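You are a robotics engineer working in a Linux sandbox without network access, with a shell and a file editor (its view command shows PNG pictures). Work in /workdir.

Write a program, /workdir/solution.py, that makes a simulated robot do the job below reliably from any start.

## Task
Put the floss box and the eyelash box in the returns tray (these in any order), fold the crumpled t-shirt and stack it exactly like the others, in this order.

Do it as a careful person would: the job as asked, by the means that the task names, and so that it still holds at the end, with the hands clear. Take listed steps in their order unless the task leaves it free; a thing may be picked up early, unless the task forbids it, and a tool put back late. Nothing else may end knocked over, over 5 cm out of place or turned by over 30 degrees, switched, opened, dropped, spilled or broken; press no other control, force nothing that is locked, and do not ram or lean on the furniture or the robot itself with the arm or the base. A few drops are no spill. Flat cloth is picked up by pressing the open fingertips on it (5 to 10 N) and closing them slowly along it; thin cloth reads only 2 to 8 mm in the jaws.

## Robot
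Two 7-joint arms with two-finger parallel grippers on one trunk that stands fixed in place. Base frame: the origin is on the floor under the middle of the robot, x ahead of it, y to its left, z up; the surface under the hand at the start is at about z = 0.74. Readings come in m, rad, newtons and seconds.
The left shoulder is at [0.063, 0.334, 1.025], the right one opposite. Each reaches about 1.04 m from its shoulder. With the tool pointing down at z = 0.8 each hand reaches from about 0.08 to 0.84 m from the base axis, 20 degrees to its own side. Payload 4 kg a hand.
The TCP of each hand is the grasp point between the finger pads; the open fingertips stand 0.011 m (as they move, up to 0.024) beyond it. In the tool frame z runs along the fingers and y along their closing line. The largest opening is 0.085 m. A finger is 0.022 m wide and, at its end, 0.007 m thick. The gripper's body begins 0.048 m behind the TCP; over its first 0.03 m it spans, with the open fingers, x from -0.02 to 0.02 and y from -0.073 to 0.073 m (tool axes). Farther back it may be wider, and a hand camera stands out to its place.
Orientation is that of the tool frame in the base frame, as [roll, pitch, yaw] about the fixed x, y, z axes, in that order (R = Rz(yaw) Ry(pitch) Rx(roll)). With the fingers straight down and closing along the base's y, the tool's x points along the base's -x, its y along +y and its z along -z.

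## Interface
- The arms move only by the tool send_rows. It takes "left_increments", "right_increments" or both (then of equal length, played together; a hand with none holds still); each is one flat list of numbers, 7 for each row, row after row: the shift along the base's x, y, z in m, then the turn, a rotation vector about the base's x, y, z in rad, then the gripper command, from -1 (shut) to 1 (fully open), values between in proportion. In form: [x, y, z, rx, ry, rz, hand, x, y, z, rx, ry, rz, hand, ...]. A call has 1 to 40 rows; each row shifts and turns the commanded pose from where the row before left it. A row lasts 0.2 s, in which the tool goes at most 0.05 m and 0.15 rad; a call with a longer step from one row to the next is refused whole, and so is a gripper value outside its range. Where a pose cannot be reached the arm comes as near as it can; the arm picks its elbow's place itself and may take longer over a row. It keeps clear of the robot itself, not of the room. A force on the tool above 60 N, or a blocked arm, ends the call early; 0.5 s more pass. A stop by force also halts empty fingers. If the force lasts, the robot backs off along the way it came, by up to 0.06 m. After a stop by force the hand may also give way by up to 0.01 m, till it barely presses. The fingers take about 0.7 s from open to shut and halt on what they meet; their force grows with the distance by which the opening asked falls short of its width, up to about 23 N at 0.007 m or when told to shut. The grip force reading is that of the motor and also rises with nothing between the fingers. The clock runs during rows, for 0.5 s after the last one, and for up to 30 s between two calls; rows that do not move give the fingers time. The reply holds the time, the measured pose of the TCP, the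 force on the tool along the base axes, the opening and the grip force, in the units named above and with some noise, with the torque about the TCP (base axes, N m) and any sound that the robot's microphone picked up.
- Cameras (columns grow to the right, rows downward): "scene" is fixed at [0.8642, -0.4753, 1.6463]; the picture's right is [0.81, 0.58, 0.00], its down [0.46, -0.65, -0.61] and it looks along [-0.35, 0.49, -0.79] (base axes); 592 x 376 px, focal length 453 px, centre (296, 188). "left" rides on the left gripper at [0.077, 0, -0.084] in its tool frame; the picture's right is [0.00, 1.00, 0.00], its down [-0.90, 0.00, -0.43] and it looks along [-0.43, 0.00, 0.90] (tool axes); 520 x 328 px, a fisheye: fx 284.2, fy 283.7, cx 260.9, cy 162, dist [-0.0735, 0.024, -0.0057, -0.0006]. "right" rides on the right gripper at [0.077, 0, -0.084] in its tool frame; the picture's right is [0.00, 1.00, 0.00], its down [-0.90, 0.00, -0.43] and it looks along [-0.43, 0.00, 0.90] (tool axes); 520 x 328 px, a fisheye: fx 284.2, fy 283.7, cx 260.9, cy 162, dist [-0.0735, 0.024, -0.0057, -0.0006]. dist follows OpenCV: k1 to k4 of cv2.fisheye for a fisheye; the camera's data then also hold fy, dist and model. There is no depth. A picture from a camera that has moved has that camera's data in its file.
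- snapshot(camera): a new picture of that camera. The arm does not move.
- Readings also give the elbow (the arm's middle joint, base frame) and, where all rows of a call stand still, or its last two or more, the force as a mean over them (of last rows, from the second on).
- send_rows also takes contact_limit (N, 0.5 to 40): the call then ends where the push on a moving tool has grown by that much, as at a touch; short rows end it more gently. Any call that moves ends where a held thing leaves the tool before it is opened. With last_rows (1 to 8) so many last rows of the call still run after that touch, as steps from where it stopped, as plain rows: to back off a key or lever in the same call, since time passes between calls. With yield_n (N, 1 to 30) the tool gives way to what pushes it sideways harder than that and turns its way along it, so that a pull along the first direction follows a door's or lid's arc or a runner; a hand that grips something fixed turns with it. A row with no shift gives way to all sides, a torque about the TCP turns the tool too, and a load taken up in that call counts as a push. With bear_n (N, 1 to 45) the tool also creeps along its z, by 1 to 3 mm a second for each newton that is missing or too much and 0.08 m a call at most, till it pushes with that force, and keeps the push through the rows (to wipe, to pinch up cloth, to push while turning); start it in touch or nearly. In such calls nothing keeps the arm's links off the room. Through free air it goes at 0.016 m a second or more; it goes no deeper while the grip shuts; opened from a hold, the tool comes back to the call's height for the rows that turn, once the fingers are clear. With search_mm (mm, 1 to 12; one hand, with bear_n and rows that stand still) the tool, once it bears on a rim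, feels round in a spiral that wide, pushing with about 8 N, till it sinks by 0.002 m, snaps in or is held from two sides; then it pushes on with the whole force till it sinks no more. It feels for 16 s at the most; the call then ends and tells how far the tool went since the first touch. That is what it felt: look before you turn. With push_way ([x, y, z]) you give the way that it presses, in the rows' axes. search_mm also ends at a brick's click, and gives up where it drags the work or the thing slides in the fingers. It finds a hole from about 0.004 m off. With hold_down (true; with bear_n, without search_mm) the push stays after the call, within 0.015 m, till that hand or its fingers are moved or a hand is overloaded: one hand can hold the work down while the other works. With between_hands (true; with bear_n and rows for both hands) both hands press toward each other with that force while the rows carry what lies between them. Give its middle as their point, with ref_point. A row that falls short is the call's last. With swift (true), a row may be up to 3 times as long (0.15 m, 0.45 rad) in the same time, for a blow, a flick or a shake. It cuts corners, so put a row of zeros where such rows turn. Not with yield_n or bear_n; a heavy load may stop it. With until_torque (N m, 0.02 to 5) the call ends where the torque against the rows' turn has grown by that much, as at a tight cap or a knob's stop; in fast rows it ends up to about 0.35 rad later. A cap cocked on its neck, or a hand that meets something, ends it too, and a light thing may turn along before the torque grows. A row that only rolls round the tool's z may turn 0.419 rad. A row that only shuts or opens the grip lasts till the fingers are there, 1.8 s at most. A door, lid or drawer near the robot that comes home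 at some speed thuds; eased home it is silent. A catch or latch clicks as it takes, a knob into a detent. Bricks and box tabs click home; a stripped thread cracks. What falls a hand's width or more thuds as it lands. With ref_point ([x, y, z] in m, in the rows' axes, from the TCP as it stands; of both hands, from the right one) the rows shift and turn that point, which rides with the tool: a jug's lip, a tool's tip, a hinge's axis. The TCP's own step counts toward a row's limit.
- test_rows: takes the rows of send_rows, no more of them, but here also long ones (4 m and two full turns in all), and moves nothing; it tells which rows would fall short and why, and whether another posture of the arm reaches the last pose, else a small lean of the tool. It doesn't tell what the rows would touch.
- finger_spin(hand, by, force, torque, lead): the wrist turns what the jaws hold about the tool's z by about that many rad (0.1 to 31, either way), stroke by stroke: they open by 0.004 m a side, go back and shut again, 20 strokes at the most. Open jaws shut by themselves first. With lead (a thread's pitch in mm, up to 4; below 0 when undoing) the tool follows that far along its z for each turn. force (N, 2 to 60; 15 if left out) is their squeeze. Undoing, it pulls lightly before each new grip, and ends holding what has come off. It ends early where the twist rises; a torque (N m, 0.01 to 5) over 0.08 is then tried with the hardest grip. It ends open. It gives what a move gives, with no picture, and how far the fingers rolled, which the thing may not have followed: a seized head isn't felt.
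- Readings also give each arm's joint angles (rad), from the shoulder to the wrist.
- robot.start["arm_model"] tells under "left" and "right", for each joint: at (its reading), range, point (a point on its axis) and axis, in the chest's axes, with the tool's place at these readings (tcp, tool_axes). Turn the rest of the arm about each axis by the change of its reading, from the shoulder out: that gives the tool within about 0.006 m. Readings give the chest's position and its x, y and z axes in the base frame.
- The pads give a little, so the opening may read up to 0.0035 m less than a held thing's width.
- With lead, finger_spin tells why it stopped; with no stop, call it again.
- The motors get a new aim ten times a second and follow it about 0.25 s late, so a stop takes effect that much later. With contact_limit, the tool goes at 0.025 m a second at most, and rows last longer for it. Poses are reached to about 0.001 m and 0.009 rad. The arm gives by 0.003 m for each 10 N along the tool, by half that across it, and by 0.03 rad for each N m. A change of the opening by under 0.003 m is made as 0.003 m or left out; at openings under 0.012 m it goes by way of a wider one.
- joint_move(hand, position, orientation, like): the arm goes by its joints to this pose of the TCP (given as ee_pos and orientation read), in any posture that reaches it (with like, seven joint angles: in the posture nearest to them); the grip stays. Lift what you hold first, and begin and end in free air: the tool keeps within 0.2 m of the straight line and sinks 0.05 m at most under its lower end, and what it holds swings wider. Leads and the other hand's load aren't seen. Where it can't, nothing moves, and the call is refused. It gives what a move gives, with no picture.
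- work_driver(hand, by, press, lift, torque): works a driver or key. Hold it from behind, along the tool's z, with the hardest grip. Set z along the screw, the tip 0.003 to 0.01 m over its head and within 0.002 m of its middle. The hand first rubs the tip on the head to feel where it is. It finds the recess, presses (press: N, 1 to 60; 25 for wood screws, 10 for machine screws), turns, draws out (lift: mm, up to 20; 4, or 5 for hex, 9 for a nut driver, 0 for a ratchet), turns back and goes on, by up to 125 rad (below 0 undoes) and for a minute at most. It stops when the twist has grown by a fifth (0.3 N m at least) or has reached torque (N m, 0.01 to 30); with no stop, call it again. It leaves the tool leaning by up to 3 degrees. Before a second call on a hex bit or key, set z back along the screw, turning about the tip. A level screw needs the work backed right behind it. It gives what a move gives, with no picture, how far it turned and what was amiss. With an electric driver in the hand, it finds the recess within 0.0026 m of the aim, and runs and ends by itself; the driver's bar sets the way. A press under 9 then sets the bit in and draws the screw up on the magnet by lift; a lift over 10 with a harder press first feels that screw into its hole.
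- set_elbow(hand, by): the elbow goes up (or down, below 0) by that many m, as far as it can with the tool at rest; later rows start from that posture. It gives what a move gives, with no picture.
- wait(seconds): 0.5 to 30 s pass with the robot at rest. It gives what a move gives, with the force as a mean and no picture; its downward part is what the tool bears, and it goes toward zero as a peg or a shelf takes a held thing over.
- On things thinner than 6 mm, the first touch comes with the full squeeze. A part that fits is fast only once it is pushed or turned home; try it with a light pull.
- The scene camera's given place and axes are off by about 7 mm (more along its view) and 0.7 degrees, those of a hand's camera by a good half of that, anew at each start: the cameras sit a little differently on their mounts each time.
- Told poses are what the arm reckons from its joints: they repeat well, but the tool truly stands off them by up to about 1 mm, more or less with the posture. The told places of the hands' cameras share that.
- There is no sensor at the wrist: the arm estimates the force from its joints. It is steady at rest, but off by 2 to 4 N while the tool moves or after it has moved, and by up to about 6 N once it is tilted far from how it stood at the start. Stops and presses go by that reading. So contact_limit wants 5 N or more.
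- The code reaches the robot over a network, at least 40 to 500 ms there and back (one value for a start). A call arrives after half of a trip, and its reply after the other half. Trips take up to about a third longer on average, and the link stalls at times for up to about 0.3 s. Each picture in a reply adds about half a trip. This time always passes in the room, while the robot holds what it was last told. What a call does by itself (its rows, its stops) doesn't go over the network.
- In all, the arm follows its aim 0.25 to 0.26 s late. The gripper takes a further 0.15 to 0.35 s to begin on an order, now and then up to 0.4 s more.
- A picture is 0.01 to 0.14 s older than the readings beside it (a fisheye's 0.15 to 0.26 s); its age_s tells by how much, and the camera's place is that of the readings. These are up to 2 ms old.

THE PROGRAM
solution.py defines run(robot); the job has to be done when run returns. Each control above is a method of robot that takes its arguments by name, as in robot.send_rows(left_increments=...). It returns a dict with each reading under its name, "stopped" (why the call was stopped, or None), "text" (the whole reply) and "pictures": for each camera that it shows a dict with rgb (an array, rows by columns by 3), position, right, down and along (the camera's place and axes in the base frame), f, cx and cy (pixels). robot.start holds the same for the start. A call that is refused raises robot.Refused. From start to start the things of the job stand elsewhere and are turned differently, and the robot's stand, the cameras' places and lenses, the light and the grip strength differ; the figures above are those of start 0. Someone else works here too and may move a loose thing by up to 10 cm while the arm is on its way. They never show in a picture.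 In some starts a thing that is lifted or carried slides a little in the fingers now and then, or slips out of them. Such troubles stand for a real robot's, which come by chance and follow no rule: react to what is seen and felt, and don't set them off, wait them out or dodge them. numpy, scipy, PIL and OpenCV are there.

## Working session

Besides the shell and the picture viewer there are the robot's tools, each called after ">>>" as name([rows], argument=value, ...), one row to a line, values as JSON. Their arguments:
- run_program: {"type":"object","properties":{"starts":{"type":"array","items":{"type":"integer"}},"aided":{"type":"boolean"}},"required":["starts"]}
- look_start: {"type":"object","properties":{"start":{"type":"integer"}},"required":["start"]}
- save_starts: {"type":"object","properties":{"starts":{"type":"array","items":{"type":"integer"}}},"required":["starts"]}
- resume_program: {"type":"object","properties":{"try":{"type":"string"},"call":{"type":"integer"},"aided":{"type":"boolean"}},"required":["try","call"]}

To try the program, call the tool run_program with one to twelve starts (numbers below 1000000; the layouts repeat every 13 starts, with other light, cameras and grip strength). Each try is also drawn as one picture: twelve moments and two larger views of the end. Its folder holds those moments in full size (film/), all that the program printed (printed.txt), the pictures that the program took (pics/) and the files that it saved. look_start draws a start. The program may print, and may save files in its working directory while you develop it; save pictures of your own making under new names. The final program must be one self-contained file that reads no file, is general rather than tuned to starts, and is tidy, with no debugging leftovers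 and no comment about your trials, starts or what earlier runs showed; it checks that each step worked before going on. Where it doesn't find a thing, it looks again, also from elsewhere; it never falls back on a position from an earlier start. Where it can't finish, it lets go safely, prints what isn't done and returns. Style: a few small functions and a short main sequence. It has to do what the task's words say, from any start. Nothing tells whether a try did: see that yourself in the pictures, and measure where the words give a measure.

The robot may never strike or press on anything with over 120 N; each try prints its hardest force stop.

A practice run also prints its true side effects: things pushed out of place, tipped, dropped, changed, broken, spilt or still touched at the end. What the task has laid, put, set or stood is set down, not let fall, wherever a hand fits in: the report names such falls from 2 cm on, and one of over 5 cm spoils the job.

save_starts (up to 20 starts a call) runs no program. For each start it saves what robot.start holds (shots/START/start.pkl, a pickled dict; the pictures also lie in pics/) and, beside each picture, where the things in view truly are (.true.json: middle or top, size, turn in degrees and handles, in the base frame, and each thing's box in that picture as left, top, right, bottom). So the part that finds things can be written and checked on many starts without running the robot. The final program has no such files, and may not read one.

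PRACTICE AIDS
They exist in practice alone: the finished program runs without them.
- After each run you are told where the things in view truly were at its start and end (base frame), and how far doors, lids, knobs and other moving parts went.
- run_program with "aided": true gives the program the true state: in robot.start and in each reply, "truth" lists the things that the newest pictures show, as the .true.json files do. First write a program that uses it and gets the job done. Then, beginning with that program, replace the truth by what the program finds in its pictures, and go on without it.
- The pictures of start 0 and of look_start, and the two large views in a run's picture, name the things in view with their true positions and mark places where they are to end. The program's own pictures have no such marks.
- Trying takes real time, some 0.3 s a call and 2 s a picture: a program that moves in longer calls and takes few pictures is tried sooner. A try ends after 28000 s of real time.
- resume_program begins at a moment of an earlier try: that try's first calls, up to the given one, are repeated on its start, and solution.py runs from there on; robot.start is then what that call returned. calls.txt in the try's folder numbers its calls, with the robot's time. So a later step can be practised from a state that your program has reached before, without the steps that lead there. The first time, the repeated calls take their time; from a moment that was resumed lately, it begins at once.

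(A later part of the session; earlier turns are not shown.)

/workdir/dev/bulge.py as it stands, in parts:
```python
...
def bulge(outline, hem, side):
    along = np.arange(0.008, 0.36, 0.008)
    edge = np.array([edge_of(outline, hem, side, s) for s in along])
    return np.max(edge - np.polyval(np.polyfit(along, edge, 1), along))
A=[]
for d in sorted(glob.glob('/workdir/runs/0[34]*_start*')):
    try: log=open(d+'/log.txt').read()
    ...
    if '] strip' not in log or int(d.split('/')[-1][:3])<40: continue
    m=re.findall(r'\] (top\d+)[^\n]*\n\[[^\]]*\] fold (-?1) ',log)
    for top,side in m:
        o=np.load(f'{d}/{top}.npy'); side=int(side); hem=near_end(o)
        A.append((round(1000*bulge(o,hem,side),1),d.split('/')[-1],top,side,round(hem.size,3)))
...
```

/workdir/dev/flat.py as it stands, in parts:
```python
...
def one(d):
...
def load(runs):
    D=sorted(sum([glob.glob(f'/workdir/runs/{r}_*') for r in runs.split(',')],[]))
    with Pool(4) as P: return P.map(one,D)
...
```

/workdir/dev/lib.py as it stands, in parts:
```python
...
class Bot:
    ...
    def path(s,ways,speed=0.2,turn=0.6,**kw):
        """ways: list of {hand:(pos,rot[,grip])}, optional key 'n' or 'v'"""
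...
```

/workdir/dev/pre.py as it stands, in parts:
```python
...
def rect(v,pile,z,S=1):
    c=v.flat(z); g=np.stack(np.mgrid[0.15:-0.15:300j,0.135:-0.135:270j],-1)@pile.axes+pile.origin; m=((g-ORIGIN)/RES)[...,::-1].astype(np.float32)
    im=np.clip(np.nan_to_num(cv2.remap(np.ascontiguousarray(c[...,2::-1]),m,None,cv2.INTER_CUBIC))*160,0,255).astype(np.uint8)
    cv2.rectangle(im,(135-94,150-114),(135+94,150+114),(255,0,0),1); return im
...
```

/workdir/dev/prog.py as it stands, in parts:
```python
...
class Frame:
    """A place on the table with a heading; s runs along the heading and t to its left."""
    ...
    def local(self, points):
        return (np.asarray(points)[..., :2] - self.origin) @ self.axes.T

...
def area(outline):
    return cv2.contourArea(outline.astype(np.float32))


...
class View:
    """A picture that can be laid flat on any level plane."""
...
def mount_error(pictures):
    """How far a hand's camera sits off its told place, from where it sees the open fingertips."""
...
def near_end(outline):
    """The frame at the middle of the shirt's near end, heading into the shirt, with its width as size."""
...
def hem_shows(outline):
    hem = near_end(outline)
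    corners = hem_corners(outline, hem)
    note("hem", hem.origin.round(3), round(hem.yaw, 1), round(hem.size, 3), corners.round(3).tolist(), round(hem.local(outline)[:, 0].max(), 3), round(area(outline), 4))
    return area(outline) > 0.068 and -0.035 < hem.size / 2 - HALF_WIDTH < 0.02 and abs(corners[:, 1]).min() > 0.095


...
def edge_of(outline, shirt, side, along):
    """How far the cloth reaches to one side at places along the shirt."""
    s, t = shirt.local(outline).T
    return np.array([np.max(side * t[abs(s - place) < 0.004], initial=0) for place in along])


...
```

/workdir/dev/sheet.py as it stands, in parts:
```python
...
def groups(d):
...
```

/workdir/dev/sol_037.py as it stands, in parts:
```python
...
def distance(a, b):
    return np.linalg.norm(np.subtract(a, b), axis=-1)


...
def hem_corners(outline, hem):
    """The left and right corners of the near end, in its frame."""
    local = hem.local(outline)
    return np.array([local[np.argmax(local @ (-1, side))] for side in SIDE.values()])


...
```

```bash
cd /workdir && sed -i 's/edge = np.array(\[edge_of(outline, hem, side, s) for s in along\])/edge = edge_of(outline, hem, side, along)/' dev/bulge.py && sed -i "s#runs/0\[34\]\*_start#runs/0[45]*_start#; s#<40#<44#" dev/bulge.py && python3 dev/bulge.py | cut -c1-1500; cp tmp/z.png tmp/z0.png
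cat > tmp/p.py <<'E'
import sys; sys.path.insert(0,'/workdir/dev')
from pre import *
C=[]
for k in (844,845,847,849,851,855):
    d=f'/workdir/runs/054_start{k}'; G=sheet.groups(d); h=G[-1]['f_'].split('_')[-1][:-4]; me=mount_error([p for p in G if p['f_'].endswith(h+'.png')][:4]); p=PILE[k%13]; pile=Frame(p[:2],p[2],(.229,.189))
    C.append(np.vstack([rect(View(G[-3],me),pile,.795),rect(View(G[-3],me),pile,.82),rect(View(G[-1],me),pile,.82)]))
    print(k,G[-1]['position'],G[-1]['along'])
cv2.imwrite('/workdir/tmp/z.png',np.hstack(C))
E
python3 tmp/p.py; python3 - <<'E'
import json,glob
f=sorted(glob.glob('/workdir/shots/*/pics/*scene.true.json'))[0]
for t in json.load(open(f)):
    if 'shirt' in t['name']: print(t)
E
```

```text
227 [np.float64(1.0), np.float64(1.2), np.float64(1.3), np.float64(1.3), np.float64(1.4), np.float64(1.4), np.float64(1.4), np.float64(1.4), np.float64(1.4), np.float64(1.5), np.float64(1.5), np.float64(1.5), np.float64(1.5), np.float64(1.5), np.float64(1.5), np.float64(1.5), np.float64(1.6), np.float64(1.6), np.float64(1.6), np.float64(1.6), np.float64(1.6), np.float64(1.6), np.float64(1.6), np.float64(1.6), np.float64(1.6), np.float64(1.7), np.float64(1.7), np.float64(1.7), np.float64(1.7), np.float64(1.7), np.float64(1.7), np.float64(1.7), np.float64(1.7), np.float64(1.8), np.float64(1.8), np.float64(1.8), np.float64(1.8), np.float64(1.8), np.float64(1.8), np.float64(1.9), np.float64(1.9), np.float64(1.9), np.float64(1.9), np.float64(1.9), np.float64(1.9), np.float64(1.9), np.float64(1.9), np.float64(2.0), np.float64(2.0), np.float64(2.0), np.float64(2.0), np.float64(2.0), np.float64(2.0), np.float64(2.0), np.float64(2.0), np.float64(2.0), np.float64(2.0), np.float64(2.0), np.float64(2.0), np.float64(2.0), np.float64(2.0), np.float64(2.0),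 np.float64(2.0), np.float64(2.0), np.float64(2.1), np.float64(2.1), np.float64(2.1), np.float64(2.1), np.float64(2.1), np.float64(2.1), np.float64(2.1), np.float64(2.1), np.float64(2.1), np.float64(2.1), np.float64(2.1), np.float64(2.1), np.float64(2.2), np.float64(2.2), np.float64(2.2), np.float64(2.2), np.float64(2.2), np.float64(2.2), np.float64(2.2), np.float64(2.2), np.float64(2.2), np.float64(2.2), np.float64(2.2), np.float64(2.2),
(np.float64(8.2), '046_start457', 'top03', -1, np.float64(0.245))
(np.float64(8.5), '048_start524', 'top03', 1, np.float64(0.238))
(np.float64(9.1), '050_start645', 'top05', 1, np.float64(0.154))
(np.float64(9.8), '050_start645', 'top04', 1, np.float64(0.153))
(np.float64(10.0), '052_start803', 'top06', 1, np.float64(0.148))
(np.float64(10.6), '047_start495', 'top05', -1, np.float64(0.234))
(np.float64(10.9), '051_start706', 'top03', 1, np.float64(0.234))
(np.float64(12.1), '047_start495', 'top03', -1, np.float64(0.25))
(np.float64(12.1), '047_start495', 'top04', -1, np.float64(0.246))
(np.float64(12.6), '050_start645', 'top06', 1, np.float64(0.155))
(np.float64(12.9), '050_start660', 'top04', -1, np.float64(0.154))
(np.float64(14.6), '051_start706', 'top04', 1, np.float64(0.23))
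(np.float64(15.8), '044_start417', 'top03', -1, np.float64(0.232))
(np.float64(16.7), '052_start803', 'top05', 1, np.float64(0.153))
844 [ 0.7975 -0.3445  1.2124] [-0.0083 -0.0013 -1.    ]
845 [ 0.8008 -0.2712  1.212 ] [-0.0033 -0.0031 -1.    ]
847 [ 0.7993 -0.2453  1.2113] [-2.1e-03 -4.0e-04 -1.0e+00]
849 [ 0.8009 -0.4069  1.2093] [-0.0021  0.0051 -1.    ]
851 [ 0.8009 -0.286   1.2115] [-0.0059 -0.0045 -1.    ]
855 [ 0.7584 -0.4526  1.211 ] [ 0.0019  0.0031 -1.    ]Traceback (most recent call last):
  File "<stdin>", line 4, in <module>
TypeError: string indices must be integers, not 'str'
```

View /workdir/tmp/z0.png

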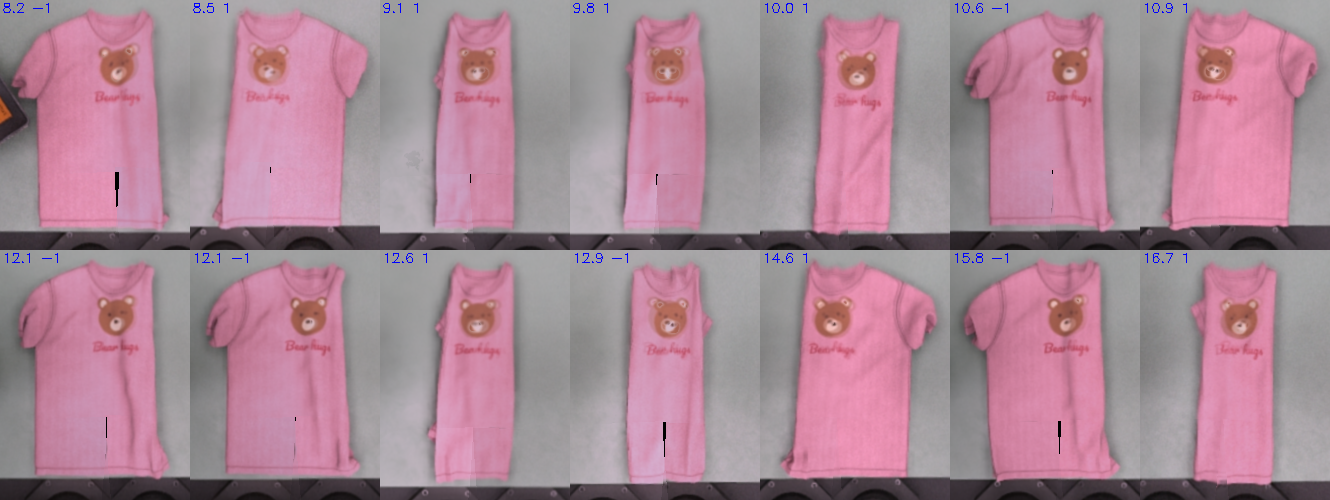

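View /workdir/tmp/z.png

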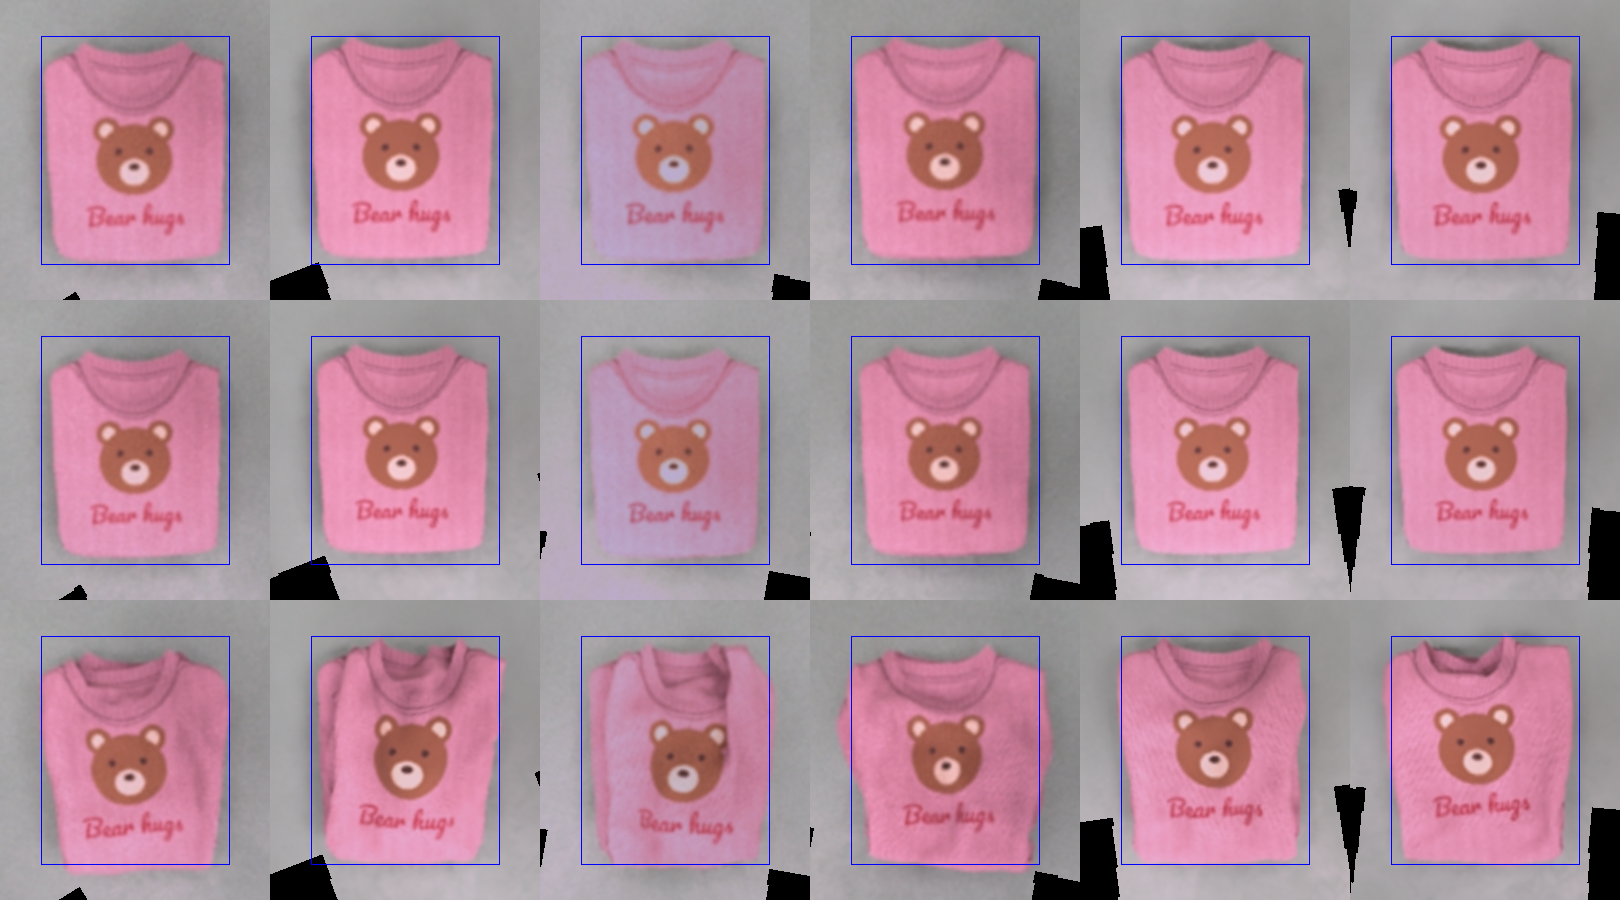

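```bash
cd /workdir && tail -22 runs/052_start803/log.txt | cut -c1-330; cat dev/var052.py; cat dev/summ.py | head -30
```

```text
[146 271s] ! send_rows None ['left_mean force: [-0.51, -0.58, -0.52]', 'right_mean force: [1.13, 1.26, -0.2]']
[151 278s] top07 own [[0.495, -0.074, 0.742], [0.529, -0.096, 0.742], [0.862, -0.05, 0.742], [0.819, -0.17, 0.745]] neck [0.927, -0.109, 0.742] open 0.46 TOP 0.764
[151 278s] fold 1 [ 0.504 -0.1  ] 0.0 0.156 bulge 0.0055
[151 278s] strip [ 0.719 -0.111] -3.5 [0.445 0.163] [0.155 0.155 0.155 0.151 0.145 0.145] 0.89
[153 282s] ! send_rows stopped in row 1 (right hand): the force on the tool changed by as much as was asked; the commanded pose now lies on the row's line, as far along as the tool got ["stopped in row 1 (right hand): the force on the tool changed by as much as was asked; the commanded pose now lies on the row's line, as far alo
[153 282s] felt True 0.8022 [-0.3, -0.3, -0.2]
[156 285s] pile [ 0.759 -0.453] 6.3 [0.224 0.184] 0.8022 [0.099 0.108]
[156 285s] skew -8.0
[159 293s] ! send_rows None ['left_mean force: [-1.59, 1.36, 6.71]', 'right_mean force: [-0.23, 0.48, 10.46]']
[159 293s] hold {'right': (0.0063, [0.6, 1.3, 12.0], 15.9), 'left': (0.0063, [-0.7, 1.0, 7.8], 16.8)}
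[160 297s] hold {'left': (0.006, [-2.0, 0.3, -1.4], 15.5), 'right': (0.0051, [1.5, 2.1, -2.2], 24.9)}
[162 304s] ! wait None ['left_mean force: [-2.63, -1.31, -0.66]', 'right_mean force: [2.35, 3.47, -1.83]']
[162 304s] hold {'left': (0.0057, [-2.6, -1.0, -0.8], 15.8), 'right': (0.0051, [2.3, 3.3, -1.9], 24.3)}
[162 304s] lay 0.056 0.0
[167 315s] result 0 [-0.118 -0.094] [0.101 0.103]
[167 315s] TRUE 0 [[-104, 75], [-103, -85], [90, 105], [102, -82]] neck [93, 28] own [[63, 32], [61, -35], [73, 27], [56, -43]] top 0.844
[167 315s] push 1 0.085
[170 323s] push 1 0.05
[179 340s] result 1 [-0.117 -0.094] [0.105 0.104]
[179 340s] TRUE 1 [[-106, 75], [-104, -85], [95, 99], [103, -83]] neck [93, 29] own [[64, 32], [64, -36], [78, 27], [56, -45]] top 0.837
[179 340s] print 0.056799058
[182 345s] end real 1525 {'name': 'pink t-shirt', 'centre': [0.756, -0.458, 0.816], 'corners': [[0.846, -0.349, 0.804], [0.648, -0.391, 0.821], [0.664, -0.55, 0.818], [0.87, -0.53, 0.81]], 'top_z': 0.837, 'own_corners': [[0.821, -0.419, 0.804], [0.827, -0.486, 0.812], [0.835, -0.422, 0.806], [0.82, -0.496, 0.823]], 'lies_open': 
def variant(k):
    return dict(peek=False,tag='K4',skew=4) if k<780 else dict(peek=False,tag='K8',skew=8)
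import sys,glob,re,ast,numpy as np
sys.path.insert(0,'/workdir/dev'); import prog
PILE={0:(0.824,-0.273,-21),1:(0.821,-0.352,-17),2:(0.849,-0.242,10),3:(0.872,-0.253,-17),4:(0.856,-0.404,11),5:(0.808,-0.348,3),6:(0.801,-0.289,-8),7:(0.821,-0.31,2),8:(0.865,-0.284,-22),9:(0.845,-0.267,34),10:(0.76,-0.456,5),11:(0.807,-0.368,-5),12:(0.829,-0.346,-32)}
for r in sys.argv[1:]:
  for d in sorted(glob.glob(f'/workdir/runs/{r}_*'),key=lambda r:int(r.split('start')[-1])):
    log=open(d+'/log.txt').read(); k=int(d.split('start')[-1])
    tops=re.findall(r'TOP ([\d.]+)',log); st=re.findall(r'\] strip .*? (\[[\d. ]+\]) \[',log); pk=re.findall(r'\] packet \S+ +\S+ *\]? \S+ (.*)',log)
    out=f'{k:4d} L{k%13:<2d} TOP '+' '.join(f'{(float(t)-(0.802 if float(t)>0.815 else 0.74))*1000:.0f}' for t in tops[-4:])+' strip '+(st[-1] if st else '')
    m=re.findall(r'\] packet .*? (\[[\d. ]+\]) ([\d.]+) \[(.*)\]',log)
    if m: w=m[-1][2].split(); out+=f' packet {m[-1][0]} w {w[0]}..{w[-1]}'
    t=re.search(r'end real \d+ (\{.*\})',log)
    if t and 'stacked' in log:
        t=ast.literal_eval(t.group(1)); p=[float(x) for x in re.findall(r'-?\d+\.?\d*',re.findall(r'\] pile (.*)',log)[-1])]
        p=PILE.get(k%13,p[:3]); f=prog.Frame(p[:2],p[2]); mm=lambda a:(1000*f.local(a)).round().astype(int).tolist()
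        out+=f"\n      corners {mm(t['corners'])} neck {mm(t['neck'])} hem {mm(t['own_corners'][:2])} seen "+re.findall(r'\] stacked (.*)',log)[-1]
    print(out)
```

```bash
cd /workdir && cat > dev/out.py <<'E'
import sys,glob,re,ast,numpy as np
sys.path.insert(0,'/workdir/dev'); from prog import *; from exp import PILE
for r in sys.argv[1:]:
  for d in sorted(glob.glob(f'/workdir/runs/{r}_*')):
    log=open(d+'/log.txt').read(); k=int(d.split('start')[-1])
    m=re.findall(r'\] (top\d+)[^\n]*\n\[[^\]]*\] fold (-?1) ',log); F=[]
    for top,side in m:
        o=np.load(f'{d}/{top}.npy'); side=int(side); hem=near_end(o)
        along=np.arange(0.008,0.36,0.008); e=edge_of(o,hem,side,along); res=e-np.polyval(np.polyfit(along,e,1),along)
        F.append(f"{'R' if side<0 else 'L'}{hem.size*1000:.0f}"+(f"b{res.max()*1000:.0f}@{along[res.argmax()]*100:.0f}" if res.max()>.0045 else ''))
    t=re.search(r'end real \d+ (\{.*\})',log)
    if not t or not m: continue
    t=ast.literal_eval(t.group(1)); p=PILE[k%13]; f=Frame(p[:2],p[2]); mm=lambda a:(1000*f.local(a)).round().astype(int).tolist()
    res=re.findall(r'result \S+ \[(.*?)\] \[(.*?)\]',log); w=''
    if res: lo,hi=[[float(x) for x in s.split()] for s in res[-1]]; w=f'{(hi[0]-lo[0])*1000:.0f}x{(hi[1]-lo[1])*1000:.0f}'
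    sk=re.findall(r'\] skew (\S+)',log); la=re.findall(r'\] lay (\S+) (\S+)',log)
    oc=np.array(t['own_corners']); print(r,k,f'L{k%13:<2d}',' '.join(F).ljust(34),w,'neck',mm(t['neck']),'hem',mm(oc[:2]),'zmin',oc[:,2].min(),'top',t['top_z'],'sk',sk[-1:] and sk[-1][:4],la[-1][0][:5] if la else '')
E
python3 dev/out.py 047 048 049 050 051 052 | sort -k3,3V -s
```

```text
047 494 L0  R247 L190                          230x215 neck [99, -4] hem [[77, 112], [72, -39]] zmin 0.81 top 0.843 sk [] 0.058
047 495 L1  R250b12@3 R246b12@2 R234b11@2 L178 224x193 neck [101, -2] hem [[72, 60], [74, -61]] zmin 0.805 top 0.844 sk [] 0.046
049 534 L1  R230 L158                          218x192 neck [87, 4] hem [[54, 40], [52, -24]] zmin 0.804 top 0.844 sk [] 0.056
049 573 L1  R241 L162                          217x191 neck [92, 14] hem [[45, 57], [52, -22]] zmin 0.804 top 0.842 sk [] 0.056
050 625 L1  R218 L160                          228x191 neck [101, -1] hem [[67, 47], [53, -10]] zmin 0.804 top 0.839 sk [] 0.054
050 638 L1  R240 L171                          223x192 neck [91, 4] hem [[55, 35], [71, -38]] zmin 0.805 top 0.84 sk [] 0.05
050 651 L1  R245 L178                          223x197 neck [96, 3] hem [[80, 45], [74, -21]] zmin 0.804 top 0.837 sk [] 0.048
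047 496 L2  R246 L176                          232x198 neck [102, 6] hem [[62, 55], [71, -54]] zmin 0.804 top 0.845 sk [] 0.058
047 497 L3  R248 L180                          224x195 neck [98, -5] hem [[66, 57], [63, -24]] zmin 0.805 top 0.844 sk [] 0.058
047 498 L4  L246 R180                          227x206 neck [95, -37] hem [[55, 62], [53, -55]] zmin 0.805 top 0.849 sk [] 0.008
047 511 L4  L244 R178                          219x214 neck [86, -19] hem [[46, 109], [56, -36]] zmin 0.763 top 0.843 sk [] 0.018
048 524 L4  L238b8@2 L234 R165                 216x203 neck [76, -20] hem [[53, 89], [77, -61]] zmin 0.804 top 0.846 sk [] 0.02
048 537 L4  L247 R168                          219x208 neck [80, -12] hem [[47, 61], [39, -22]] zmin 0.804 top 0.849 sk [] 0.032
048 550 L4  L236 R163                          214x196 neck [82, -10] hem [[59, 38], [60, -64]] zmin 0.804 top 0.843 sk [] 0.036
048 563 L4  L242 R178                          219x191 neck [90, -23] hem [[67, 56], [64, -37]] zmin 0.804 top 0.849 sk [] 0.022
048 576 L4  L244 R154                          217x197 neck [77, -22] hem [[50, 48], [31, -62]] zmin 0.804 top 0.852 sk [] 0.036
048 589 L4  L233 R161                          219x193 neck [91, -15] hem [[73, 66], [75, -23]] zmin 0.806 top 0.842 sk [] 0.028
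048 602 L4  L234 R156                          227x191 neck [92, -5] hem [[64, 52], [58, -8]] zmin 0.804 top 0.84 sk [] 0.028
048 615 L4  L236 R156                          220x212 neck [86, -33] hem [[38, 80], [43, -38]] zmin 0.803 top 0.848 sk [] 0.038
050 628 L4  L227 R166b5@32                     227x189 neck [96, -9] hem [[52, 59], [49, -37]] zmin 0.804 top 0.841 sk [] 0.028
050 641 L4  L238 R162                          222x201 neck [81, -21] hem [[68, 77], [66, -42]] zmin 0.806 top 0.846 sk [] 0.022
050 654 L4  L240 R156                          222x187 neck [93, -21] hem [[68, 60], [68, -31]] zmin 0.804 top 0.846 sk [] 0.022
051 667 L4  R230 L160                          225x185 neck [92, 3] hem [[62, 87], [54, -9]] zmin 0.804 top 0.841 sk [] 0.03
051 680 L4  R239 L166                          228x205 neck [90, 6] hem [[70, 91], [51, -16]] zmin 0.803 top 0.845 sk [] 0.024
051 693 L4  R235 L162                          225x188 neck [85, -33] hem [[75, 65], [71, -27]] zmin 0.807 top 0.839 sk [] 0.018
051 706 L4  L234b11@2 L230b15@2 L224 R169      216x203 neck [85, -8] hem [[70, 57], [62, -56]] zmin 0.805 top 0.845 sk [] 0.02
051 719 L4  L238 R178                          222x208 neck [85, -1] hem [[52, 117], [58, -19]] zmin 0.761 top 0.846 sk [] 0.022
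051 732 L4  L230 R157                          230x199 neck [103, -22] hem [[63, 72], [71, -2]] zmin 0.804 top 0.846 sk [] 0.026
052 745 L4  R251 L179                          227x193 neck [83, 22] hem [[57, 55], [60, -46]] zmin 0.804 top 0.839 sk -4.0 0.04
052 758 L4  R243 L171                          220x199 neck [90, 9] hem [[75, 61], [56, -53]] zmin 0.807 top 0.841 sk -4.0 0.022
052 771 L4  R229b6@1 R228 L167                 223x195 neck [92, 10] hem [[58, 43], [52, -14]] zmin 0.808 top 0.843 sk -4.0 0.018
052 784 L4  R232 L168                          228x189 neck [93, 35] hem [[70, 52], [47, -29]] zmin 0.805 top 0.842 sk -8.0 0.028
052 797 L4  R234b5@3 R232b6@18 R224b6@2 L166   221x204 neck [91, 17] hem [[72, 25], [61, -37]] zmin 0.804 top 0.84 sk -8.0 0.022
052 810 L4  R220 L153                          229x205 neck [93, 16] hem [[27, -18], [38, -37]] zmin 0.804 top 0.854 sk -8.0 0.026
047 499 L5  R240 L182                          229x212 neck [107, -3] hem [[37, 27], [53, -35]] zmin 0.804 top 0.843 sk [] 0.058
047 502 L8  R243 L179                          221x191 neck [84, 13] hem [[71, 49], [52, -23]] zmin 0.804 top 0.843 sk [] 0.048
049 580 L8  R230 L156                          229x192 neck [95, -4] hem [[54, 39], [54, -19]] zmin 0.808 top 0.838 sk [] 0.056
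049 593 L8  R236 L154                          224x197 neck [93, -6] hem [[38, 49], [70, -44]] zmin 0.805 top 0.842 sk [] 0.054
049 606 L8  R237 L156                          231x191 neck [104, 12] hem [[60, 41], [68, -17]] zmin 0.805 top 0.837 sk [] 0.05
049 619 L8  R229 L158                          245x216 neck [110, 2] hem [[40, 1], [55, -36]] zmin 0.804 top 0.847 sk [] 0.056
050 632 L8  R214 L152                          232x193 neck [93, 5] hem [[50, 9], [46, -43]] zmin 0.803 top 0.847 sk [] 0.054
050 645 L8  R230 L153b10@32 L154b9@30 L155b13@10 227x189 neck [103, -14] hem [[48, -9], [48, -50]] zmin 0.803 top 0.847 sk [] 0.054
050 658 L8  R233 L158                          229x204 neck [99, 10] hem [[72, 37], [63, -4]] zmin 0.807 top 0.836 sk [] 0.054
047 503 L9  R248 L182                          233x199 neck [103, -4] hem [[84, 35], [78, -56]] zmin 0.806 top 0.837 sk [] 0.022
049 555 L9  R237 L164                          229x199 neck [97, -6] hem [[65, 25], [58, -22]] zmin 0.806 top 0.836 sk [] 0.056
049 568 L9  R248 L167                          231x199 neck [101, -6] hem [[61, 49], [82, -40]] zmin 0.804 top 0.841 sk [] 0.032
047 504 L10 L250 R188                          235x198 neck [101, -29] hem [[69, 70], [69, -49]] zmin 0.805 top 0.844 sk [] 0.048
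049 530 L10 L254 R180                          223x203 neck [94, -26] hem [[73, 61], [73, -52]] zmin 0.804 top 0.845 sk [] 0.05
049 543 L10 L248 R170                          224x195 neck [99, -16] hem [[63, 36], [59, -51]] zmin 0.804 top 0.842 sk [] 0.056
049 556 L10 L231 R162                          224x194 neck [88, -23] hem [[71, 52], [58, -42]] zmin 0.804 top 0.842 sk [] 0.056
049 569 L10 L241 R175                          228x200 neck [99, -32] hem [[75, 65], [62, -48]] zmin 0.804 top 0.844 sk [] 0.052
050 634 L10 L224 R148b6@31 R142                 neck [-2, 148] hem [[14, 533], [-193, 519]] zmin 0.741 top 0.775 sk [] 
050 647 L10 L234 R158                          220x189 neck [100, -10] hem [[81, 63], [85, -33]] zmin 0.808 top 0.843 sk [] 0.052
050 660 L10 L240 R154b13@31 R165               227x212 neck [96, -35] hem [[70, 57], [67, -32]] zmin 0.803 top 0.838 sk [] 0.052
051 673 L10 R230 L158                          223x202 neck [85, -16] hem [[69, 67], [67, -28]] zmin 0.805 top 0.842 sk [] 0.048
051 686 L10 R229 L164                          227x188 neck [92, -1] hem [[65, 43], [52, -23]] zmin 0.804 top 0.842 sk [] 0.056
051 699 L10 R224 L158                          232x194 neck [110, -21] hem [[59, 13], [52, -67]] zmin 0.805 top 0.845 sk [] 0.054
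051 712 L10 L245 R172                          227x193 neck [102, -22] hem [[57, 46], [74, -41]] zmin 0.804 top 0.843 sk [] 0.052
051 725 L10 L239b7@2 L240 R174                 240x214 neck [107, 28] hem [[51, 111], [49, -15]] zmin 0.749 top 0.842 sk [] 0.056
051 738 L10 L239 R168                          227x202 neck [99, -15] hem [[83, 51], [77, -16]] zmin 0.804 top 0.841 sk [] 0.052
052 751 L10 R249 L187                          227x213 neck [91, 2] hem [[43, 69], [57, -47]] zmin 0.807 top 0.847 sk -4.0 0.054
052 764 L10 R228 L154                          223x180 neck [97, 10] hem [[61, 24], [61, -22]] zmin 0.804 top 0.847 sk -3.8 0.056
052 777 L10 R236 L162                          224x197 neck [96, 22] hem [[63, 48], [59, -36]] zmin 0.805 top 0.842 sk -4.0 0.052
052 790 L10 R226 L160                          227x196 neck [99, 12] hem [[65, 32], [61, -35]] zmin 0.81 top 0.841 sk -8.0 0.052
052 803 L10 R233b5@15 R228 L153b17@34 L148b10@35 L156b6@35 222x198 neck [93, 29] hem [[64, 32], [64, -36]] zmin 0.804 top 0.837 sk -8.0 0.056
052 816 L10 R242 L174                          224x197 neck [88, 32] hem [[68, 42], [60, -42]] zmin 0.804 top 0.842 sk -8.0 0.052
047 505 L11 R256b5@35 L202                     223x219 neck [92, 8] hem [[63, 62], [61, -60]] zmin 0.804 top 0.841 sk [] 0.058
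047 506 L12 R246 L186                          228x203 neck [90, 0] hem [[23, 35], [52, -50]] zmin 0.804 top 0.846 sk [] 0.026
048 532 L12 R240 L166                          226x196 neck [94, 3] hem [[62, 23], [74, -28]] zmin 0.806 top 0.84 sk [] 0.032
048 545 L12 R241 L173                          222x197 neck [83, 11] hem [[50, 35], [64, -45]] zmin 0.804 top 0.851 sk [] 0.042
048 558 L12 R235 L166                          219x190 neck [75, 0] hem [[52, 42], [55, -40]] zmin 0.804 top 0.843 sk [] 0.042
048 571 L12 R242 L173                          222x200 neck [86, 11] hem [[60, 52], [56, -32]] zmin 0.804 top 0.841 sk [] 0.03
```

```bash
cd /workdir && tail -16 runs/054_start849/calls.txt | tr '\n' ';'; echo; python3 dev/out.py 044 046 2>/dev/null | grep -E "b[0-9]"; cat > tmp/h.py <<'E'
import sys,glob,re,numpy as np
sys.path.insert(0,'/workdir/dev'); from prog import *
A=[]
for d in sorted(glob.glob('/workdir/runs/0[345]*_start*')):
    try: log=open(d+'/log.txt').read()
    except: continue
    if int(d.split('/')[-1][:3])<44: continue
    m=re.search(r'\] fold -?1 ',log)
    if not m: continue
    tops=re.findall(r'\] (top\d+)',log[:m.start()])[:-1]; r=[]
    for t in tops[2:]:
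        o=np.load(f'{d}/{t}.npy'); hem=near_end(o); c=hem_corners(o,hem); r.append((round(hem.size*1000),round(distance(*c)*1000)))
    f=re.findall(r'\] (top\d+)',log[:m.start()])[-1]; A.append((r,d.split('/')[-1],round(near_end(np.load(f'{d}/{f}.npy')).size*1000)))
A.sort(); print(len(A)); print(*A[:16],sep='\n'); print([a for a in A if len(a[0])!=1])
E
python3 tmp/h.py; for r in 047_start498 049_start534 050_start628 051_start667 052_start745; do ls runs/$r | tr '\n' ' ' | cut -c1-200; echo; head -1 runs/$r/log.txt | cut -c1-400; done; grep -n "half - 0" dev/prog_v*.py dev/sol_037.py | tail
```

```text
128 247.2 s send_rows;129 251.5 s send_rows;130 251.7 s snapshot;131 252.6 s send_rows;132 255.0 s send_rows;133 257.9 s send_rows;134 258.9 s send_rows;135 260.2 s send_rows;136 262.9 s send_rows;137 263.9 s send_rows;138 266.9 s send_rows;139 268.9 s send_rows;140 270.9 s send_rows;141 273.0 s send_rows;142 275.8 s send_rows;143 275.9 s snapshot;
044 417 L1  R232b16@2 L154                     239x210 neck [102, 45] hem [[77, 67], [59, -46]] zmin 0.806 top 0.839 sk [] 
046 457 L2  R245b8@2 L175                      234x183 neck [105, 2] hem [[53, 37], [43, -48]] zmin 0.804 top 0.849 sk [] 
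046 467 L12 R239 L164b7@33                     226x214 neck [87, 6] hem [[51, 37], [41, -3]] zmin 0.808 top 0.846 sk [] 
046 472 L4  L242b7@1 R160b5@3                  237x205 neck [102, 21] hem [[68, 51], [61, -37]] zmin 0.807 top 0.843 sk [] 
107
([(289, 265), (289, 258)], '050_start632', 214)
([(305, 300)], '045_start454', 231)
([(308, 288)], '047_start496', 246)
([(308, 302)], '047_start506', 246)
([(310, 298)], '045_start451', 237)
([(310, 300)], '045_start431', 228)
([(310, 300)], '049_start556', 231)
([(311, 295)], '046_start464', 233)
([(312, 292)], '044_start416', 247)
([(312, 298)], '049_start534', 230)
([(312, 300)], '051_start673', 230)
([(312, 302)], '051_start738', 239)
([(312, 304)], '046_start455', 234)
([(312, 306)], '047_start502', 243)
([(313, 298)], '051_start732', 230)
([(313, 300)], '048_start589', 233)
[([(289, 265), (289, 258)], '050_start632', 214), ([(315, 302), (318, 310)], '046_start465', 246), ([(317, 296), (324, 302)], '052_start797', 234)]
calls.txt film film.png log.txt pics printed.txt seq.png solution.py top00.npy top00.png top01.npy top01.png top02.npy top02.png top03.npy top03.png top04.npy top04.png 

[0 0s] P {'taper': 0.02, 'flare': 0.003, 'mid': (0.085, 0.06), 'short': 0.012, 'far': 0.058, 'end': 0.019, 'v': 0.249, 'over': 0.008, 'in': 0.004, 'peek': True}
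calls.txt film film.png log.txt pics printed.txt seq.png solution.py top00.npy top00.png top01.npy top01.png top02.npy top02.png top03.npy top03.png top04.npy top04.png 

[0 0s] P {'taper': 0.028, 'flare': -0.006, 'mid': (0.08, 0.06), 'short': 0.012, 'far': 0.056, 'end': 0.018, 'v': 0.12, 'over': 0.008, 'in': 0.004, 'peek': False, 'reach': 0.726, 'cut': 0.5, 'gain': 0, 'lift': ((0.04, 0.07, 15), (0.12, 0.16, 40), (0.175, 0.235, 60), (0.16, 0.3, 75)), 'tag': 'PTS'}
calls.txt film film.png log.txt pics printed.txt seq.png solution.py top00.npy top00.png top01.npy top01.png top02.npy top02.png top03.npy top03.png top04.npy top04.png 

[0 0s] P {'arc': [[(0.035, 0.1), (0.08, 0.15), (0.15, 0.18)], [(0.035, 0.1), (0.08, 0.15), (0.15, 0.18)]], 'taper': 0.026, 'flare': -0.006, 'mid': (0.08, 0.06), 'short': 0.012, 'far': 0.056, 'end': 0.018, 'v': 0.249, 'over': 0.008, 'in': 0.004, 'peek': False, 'reach': 0.718, 'cut': 0.25, 'gain': 2.5, 'lift': ((0.02, 0.08, 15), (0.09, 0.235, 45), (0.09, 0.3, 70)), 'tag': 'X'}
calls.txt film film.png log.txt pics printed.txt seq.png solution.py top00.npy top00.png top01.npy top01.png top02.npy top02.png top03.npy top03.png top04.npy top04.png 

[0 0s] P {'first': -1, 'taper': {1: 0.026, -1: 0.026}, 'flare': -0.006, 'mid': (0.08, 0.06), 'short': 0.012, 'far': 0.056, 'end': 0.018, 'v': 0.249, 'over': 0.008, 'in': 0.004, 'peek': False, 'reach': 0.718, 'cut': 0.25, 'gain': 2.5, 'lift': ((0.02, 0.08, 15), (0.09, 0.235, 45), (0.09, 0.3, 70)), 'tag': 'S'}
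calls.txt film film.png log.txt pics printed.txt seq.png solution.py top00.npy top00.png top01.npy top01.png top02.npy top02.png top03.npy top03.png top04.npy top04.png 

[0 0s] P {'skew': 4, 'flare': -0.006, 'mid': (0.08, 0.06), 'short': 0.012, 'far': 0.056, 'end': 0.018, 'v': 0.249, 'over': 0.008, 'in': 0.004, 'peek': False, 'reach': 0.718, 'cut': 0.25, 'gain': 2.5, 'lift': ((0.02, 0.08, 15), (0.09, 0.235, 45), (0.09, 0.3, 70)), 'tag': 'K4'}
dev/prog_v10.py:768:    holds = {far: (shirt.size - 0.04, half - 0.026, 0.004, tool(shirt.yaw - SIDE[far] * 10, 48)),
dev/prog_v10.py:769:             OTHER[far]: (from_hem, half - 0.003, -0.004, tool(shirt.yaw + SIDE[far] * 5, 25))}
dev/prog_v10.py:913:            beside, home = at(s, side * (half + 0.045), 0.008), at(s, side * (half - 0.004), 0.008)
dev/prog_v6.py:749:    holds = {far: (distance(hem, collar) - 0.04, half - 0.018, 0.004, tool(shirt.yaw - SIDE[far] * 10, 48)),
dev/prog_v6.py:750:             OTHER[far]: (0.014, half - 0.006, -0.004, tool(shirt.yaw + SIDE[far] * 5, 25))}
dev/prog_v7.py:768:             OTHER[far]: (0.014, half - 0.006, -0.004, tool(shirt.yaw + SIDE[far] * 5, 25))}
dev/prog_v9.py:770:    holds = {far: (shirt.size - 0.04, half - 0.026, 0.004, tool(shirt.yaw - SIDE[far] * 10, 48)),
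dev/sol_037.py:730:    holds = {far: (distance(hem, collar) - 0.04, half - 0.018, 0.004, tool(shirt.yaw - SIDE[far] * 10, 48)),
dev/sol_037.py:731:             OTHER[far]: (0.014, half - 0.006, -0.004, tool(shirt.yaw + SIDE[far] * 5, 25))}
```

```bash
cd /workdir && grep -E "top0[1-4]|hold" runs/050_start632/log.txt | cut -c1-260 | head -16; python3 - <<'E'
import sys; sys.path.insert(0,'/workdir/dev')
from flat import *
R=[]
for t in (1,2,3,4):
    f=f'runs/050_start632/top0{t}.png'; o=np.load(f[:-3]+'npy'); c=o.mean(0); im=np.pad(cv2.imread(f),((200,200),(200,200),(0,0)))
    r=int(359-(.73-.4)/.002)+200; q=int(699-(c[1]+.7)/.002)+200; R.append(cv2.resize(im[r-140:r+140,q-140:q+140],(400,400),interpolation=cv2.INTER_CUBIC))
S=[]
for k,idx in ((847,(1,2)),(834,(1,2))):
    _,out=one(glob.glob(f'/workdir/runs/05[34]_start{k}')[0])
    for i in idx:
        S.append(cv2.resize(out[i]['im'],(400,400),interpolation=cv2.INTER_CUBIC)); o=out[i]['o']; hem=near_end(o); print(k,i,hem.size,hem.yaw,hem_corners(o,hem).round(3).tolist())
cv2.imwrite('tmp/z.png',np.vstack([np.hstack(R),np.hstack(S)]))
E
```

```text
[71 124s] hold {'left': (0.0049, [0.5, -0.7, 9.3], 6.4), 'right': (0.0063, [-4.2, 2.7, 7.8], 3.1)}
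[73 131s] hold {'left': (0.0049, [-0.1, -0.9, -1.0], 6.7), 'right': (0.0046, [-0.4, 3.4, -2.0], 30.1)}
[79 141s] top01 own [[0.613, 0.157, 0.742], [0.625, -0.112, 0.742], [0.797, -0.209, 0.82], [0.81, 0.234, 0.743]] neck [0.793, -0.01, 0.749] open 0.57 TOP 0.829
[82 148s] hold {'left': (0.0024, [1.4, -0.2, 4.4], 29.9), 'right': (0.0032, [0.7, 0.9, 3.2], 29.5)}
[84 154s] hold {'left': (0.0024, [2.3, -5.2, -2.0], 29.5), 'right': (0.0032, [-0.8, 6.4, -4.4], 29.7)}
[90 163s] top02 own [[0.49, 0.2, 0.75], [0.532, -0.046, 0.742], [0.794, -0.078, 0.741], [0.804, 0.247, 0.741]] neck [0.914, 0.08, 0.742] open 0.87 TOP 0.778
[93 170s] hold {'left': (0.0021, [-0.8, 0.6, 6.0], 29.7), 'right': (0.0038, [0.3, 3.0, 0.7], 29.9)}
[95 176s] hold {'left': (0.0021, [1.9, -6.1, -0.6], 30.2), 'right': (0.0038, [-1.2, 5.6, -1.5], 29.9)}
[101 187s] top03 own [[0.496, 0.203, 0.743], [0.524, -0.054, 0.741], [0.782, -0.075, 0.741], [0.807, 0.225, 0.741]] neck [0.893, 0.067, 0.749] open 0.82 TOP 0.78
[105 198s] hold {'left': (0.0035, [2.2, -0.8, 3.2], 4.5), 'right': (0.0024, [-0.8, 0.4, 2.8], 28.6)}
[106 201s] hold {'left': (0.0035, [2.2, 0.9, -0.3], 5.4), 'right': (0.0024, [0.6, 0.1, -2.5], 28.9)}
[113 212s] top04 own [[0.496, 0.189, 0.743], [0.503, 0.09, 0.742], [0.83, 0.099, 0.741], [0.804, 0.222, 0.741]] neck [0.897, 0.064, 0.756] open 0.62 TOP 0.775
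[117 219s] hold {'left': (0.0032, [1.6, 0.2, 3.5], 30.1), 'right': (0.0024, [-1.7, -0.7, 2.2], 29.3)}
[118 222s] hold {'left': (0.0032, [1.2, -0.4, 0.0], 29.8), 'right': (0.0024, [-0.2, 0.6, -3.3], 29.7)}
[133 250s] hold {'right': (0.0077, [-0.1, 0.1, 6.4], 13.4), 'left': (0.0038, [1.8, 0.4, 7.4], 30.0)}
[134 254s] hold {'left': (0.0035, [-0.2, -1.1, 0.9], 30.0), 'right': (0.0059, [-0.1, 1.6, -3.4], 8.4)}
847 1 0.30864824601739316 2.1610794067382812 [[-0.002, 0.14], [0.001, -0.128]]
847 2 0.29716743410602353 -1.7899093627929545 [[-0.005, 0.135], [-0.009, -0.134]]
834 1 0.32950618437601575 -6.301612854003906 [[0.009, 0.164], [0.005, -0.164]]
834 2 0.32138934516857204 -1.0609054565429688 [[0.003, 0.153], [0.001, -0.157]]
```

View /workdir/tmp/z.png

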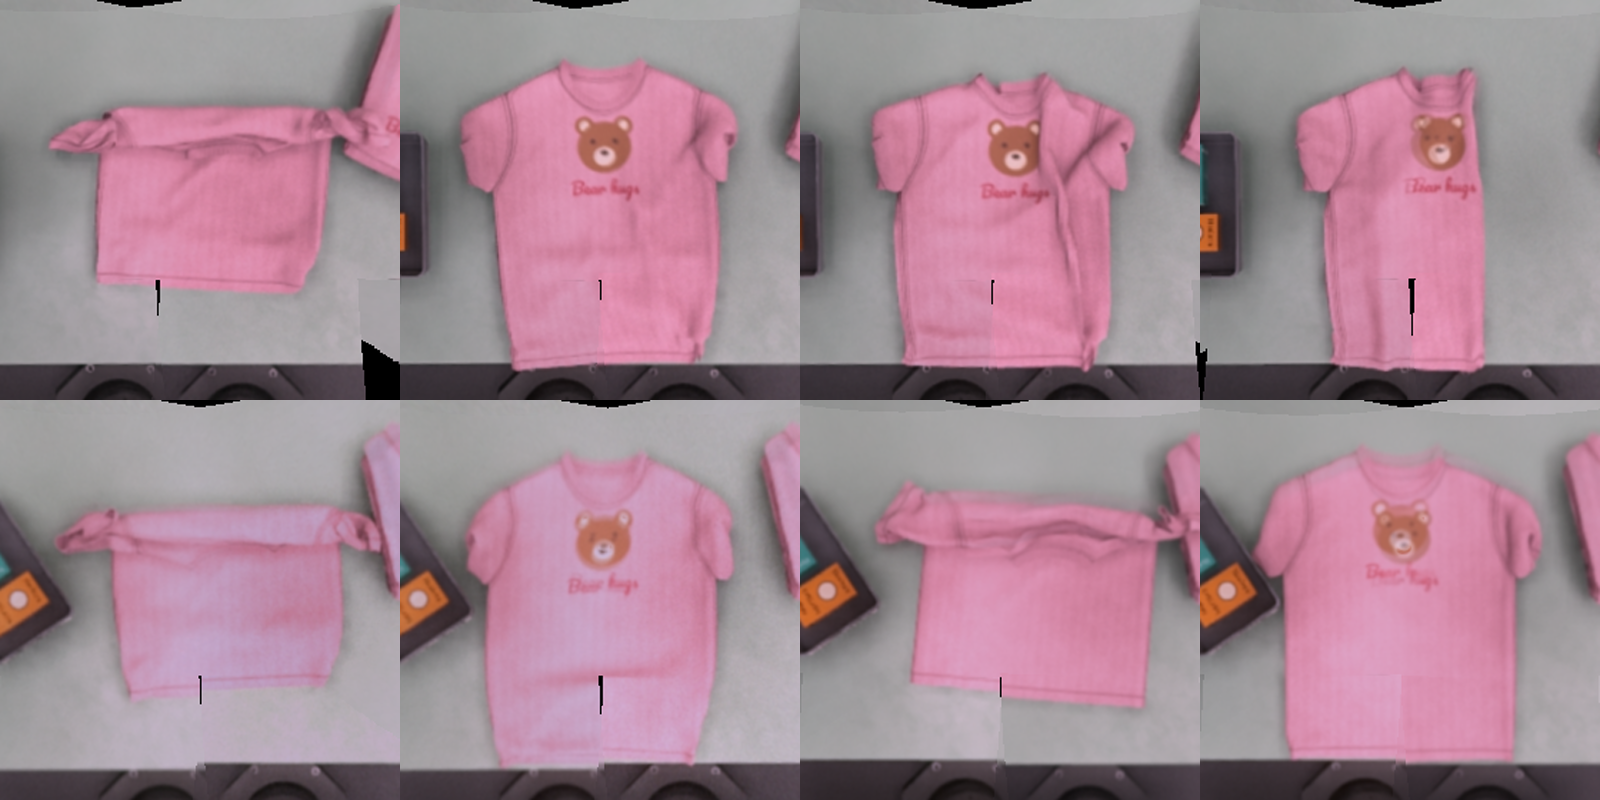

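```bash
cd /workdir && cat > tmp/h.py <<'E'
import sys,glob,re,numpy as np
sys.path.insert(0,'/workdir/dev'); from flat import *
A=[]
def m(o):
    hem=near_end(o); c=hem_corners(o,hem); return (round(distance(*c)*1000),round(hem.size*1000),round(area(o),3),int(hem_shows(o)))
for d in sorted(glob.glob('/workdir/runs/0[345]*_start*')):
    try: log=open(d+'/log.txt').read()
    except: continue
    if int(d.split('/')[-1][:3])<34: continue
    q=re.search(r'\] fold -?1 ',log) or re.search(r'\] strip ',log)
    if not q: continue
    tops=re.findall(r'\] (top\d+)',log[:q.start()])
    A.append(([m(np.load(f'{d}/{t}.npy')) for t in tops[1:]],d.split('/')[-1]))
for k,out in load('053,054'): A.append(([m(s['o']) for s in out[1:4]],str(k)))
A=[a for a in A if a[0]]; A.sort(); print(len(A)); print(*[(a[1],a[0][:4]) for a in A[:26]],sep='\n')
E
python3 tmp/h.py; sed -n 60,82p runs/054_start847/calls.txt | tr '\n' ';'
```

```text
162
('847', [(268, 309, 0.084, 1), (268, 297, 0.132, 1), (210, 214, 0.095, 0)])
('050_start632', [(282, 312, 0.082, 1), (265, 289, 0.13, 1), (258, 289, 0.121, 1), (210, 214, 0.091, 0)])
('045_start454', [(305, 315, 0.088, 1), (300, 305, 0.13, 1), (235, 231, 0.095, 0)])
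('047_start506', [(306, 307, 0.079, 1), (302, 308, 0.136, 1), (256, 246, 0.103, 0)])
('045_start451', [(306, 311, 0.089, 1), (298, 310, 0.137, 1), (230, 237, 0.102, 0)])
('842', [(306, 317, 0.084, 1), (310, 314, 0.138, 1), (230, 226, 0.096, 0)])
('045_start431', [(307, 310, 0.088, 1), (300, 310, 0.138, 1), (230, 228, 0.1, 0)])
('839', [(307, 317, 0.087, 1), (300, 317, 0.139, 1), (234, 244, 0.101, 0)])
('034_start21', [(308, 314, 0.091, 1), (294, 310, 0.136, 1), (221, 228, 0.099, 0), (160, 169, 0.073, 0)])
('052_start745', [(308, 319, 0.087, 1), (302, 317, 0.137, 1), (249, 251, 0.101, 1)])
('034_start6', [(309, 316, 0.084, 1), (292, 308, 0.136, 1), (232, 236, 0.102, 0), (150, 163, 0.072, 0)])
('045_start440', [(310, 318, 0.085, 1), (308, 314, 0.135, 1), (247, 248, 0.103, 0)])
('046_start467', [(312, 315, 0.085, 1), (292, 316, 0.136, 1), (233, 239, 0.099, 0)])
('048_start589', [(312, 315, 0.086, 1), (300, 313, 0.137, 1), (230, 233, 0.1, 0)])
('036_start38', [(312, 317, 0.082, 1), (306, 319, 0.138, 1), (247, 248, 0.103, 0)])
('044_start416', [(313, 315, 0.084, 1), (292, 312, 0.138, 1), (246, 247, 0.105, 0)])
('851', [(313, 319, 0.087, 1), (308, 317, 0.14, 1), (244, 246, 0.102, 0)])
('047_start496', [(314, 309, 0.08, 1), (288, 308, 0.135, 1), (239, 246, 0.101, 0)])
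('034_start13', [(314, 310, 0.082, 1), (296, 308, 0.136, 1), (224, 236, 0.104, 0), (150, 161, 0.073, 0)])
('049_start569', [(314, 317, 0.086, 1), (298, 315, 0.135, 1), (244, 241, 0.1, 0)])
('050_start625', [(314, 320, 0.091, 1), (300, 316, 0.138, 1), (220, 218, 0.093, 0)])
('034_start2', [(315, 317, 0.091, 1), (310, 319, 0.138, 1), (236, 238, 0.104, 0), (183, 177, 0.078, 0)])
('051_start667', [(316, 310, 0.08, 1), (310, 315, 0.135, 1), (226, 230, 0.095, 0)])
('048_start602', [(316, 320, 0.084, 1), (306, 316, 0.136, 1), (242, 234, 0.096, 0)])
('052_start803', [(316, 321, 0.087, 1), (304, 316, 0.139, 1), (222, 233, 0.099, 0)])
('052_start810', [(316, 321, 0.104, 1), (300, 314, 0.137, 1), (212, 220, 0.094, 0)])
60 98.6 s send_rows;61 99.8 s send_rows;62 100.8 s send_rows;63 102.0 s send_rows;64 103.8 s send_rows;65 103.9 s snapshot;66 105.5 s send_rows;67 105.6 s snapshot;68 108.3 s send_rows;69 108.4 s snapshot;70 108.6 s snapshot;71 111.1 s send_rows;72 112.7 s send_rows;73 118.3 s send_rows;74 123.3 s send_rows;75 125.9 s send_rows;76 129.9 s send_rows;77 131.5 s send_rows;78 132.5 s send_rows;79 134.6 s send_rows;80 134.8 s snapshot;81 134.9 s snapshot;82 136.9 s send_rows;
```

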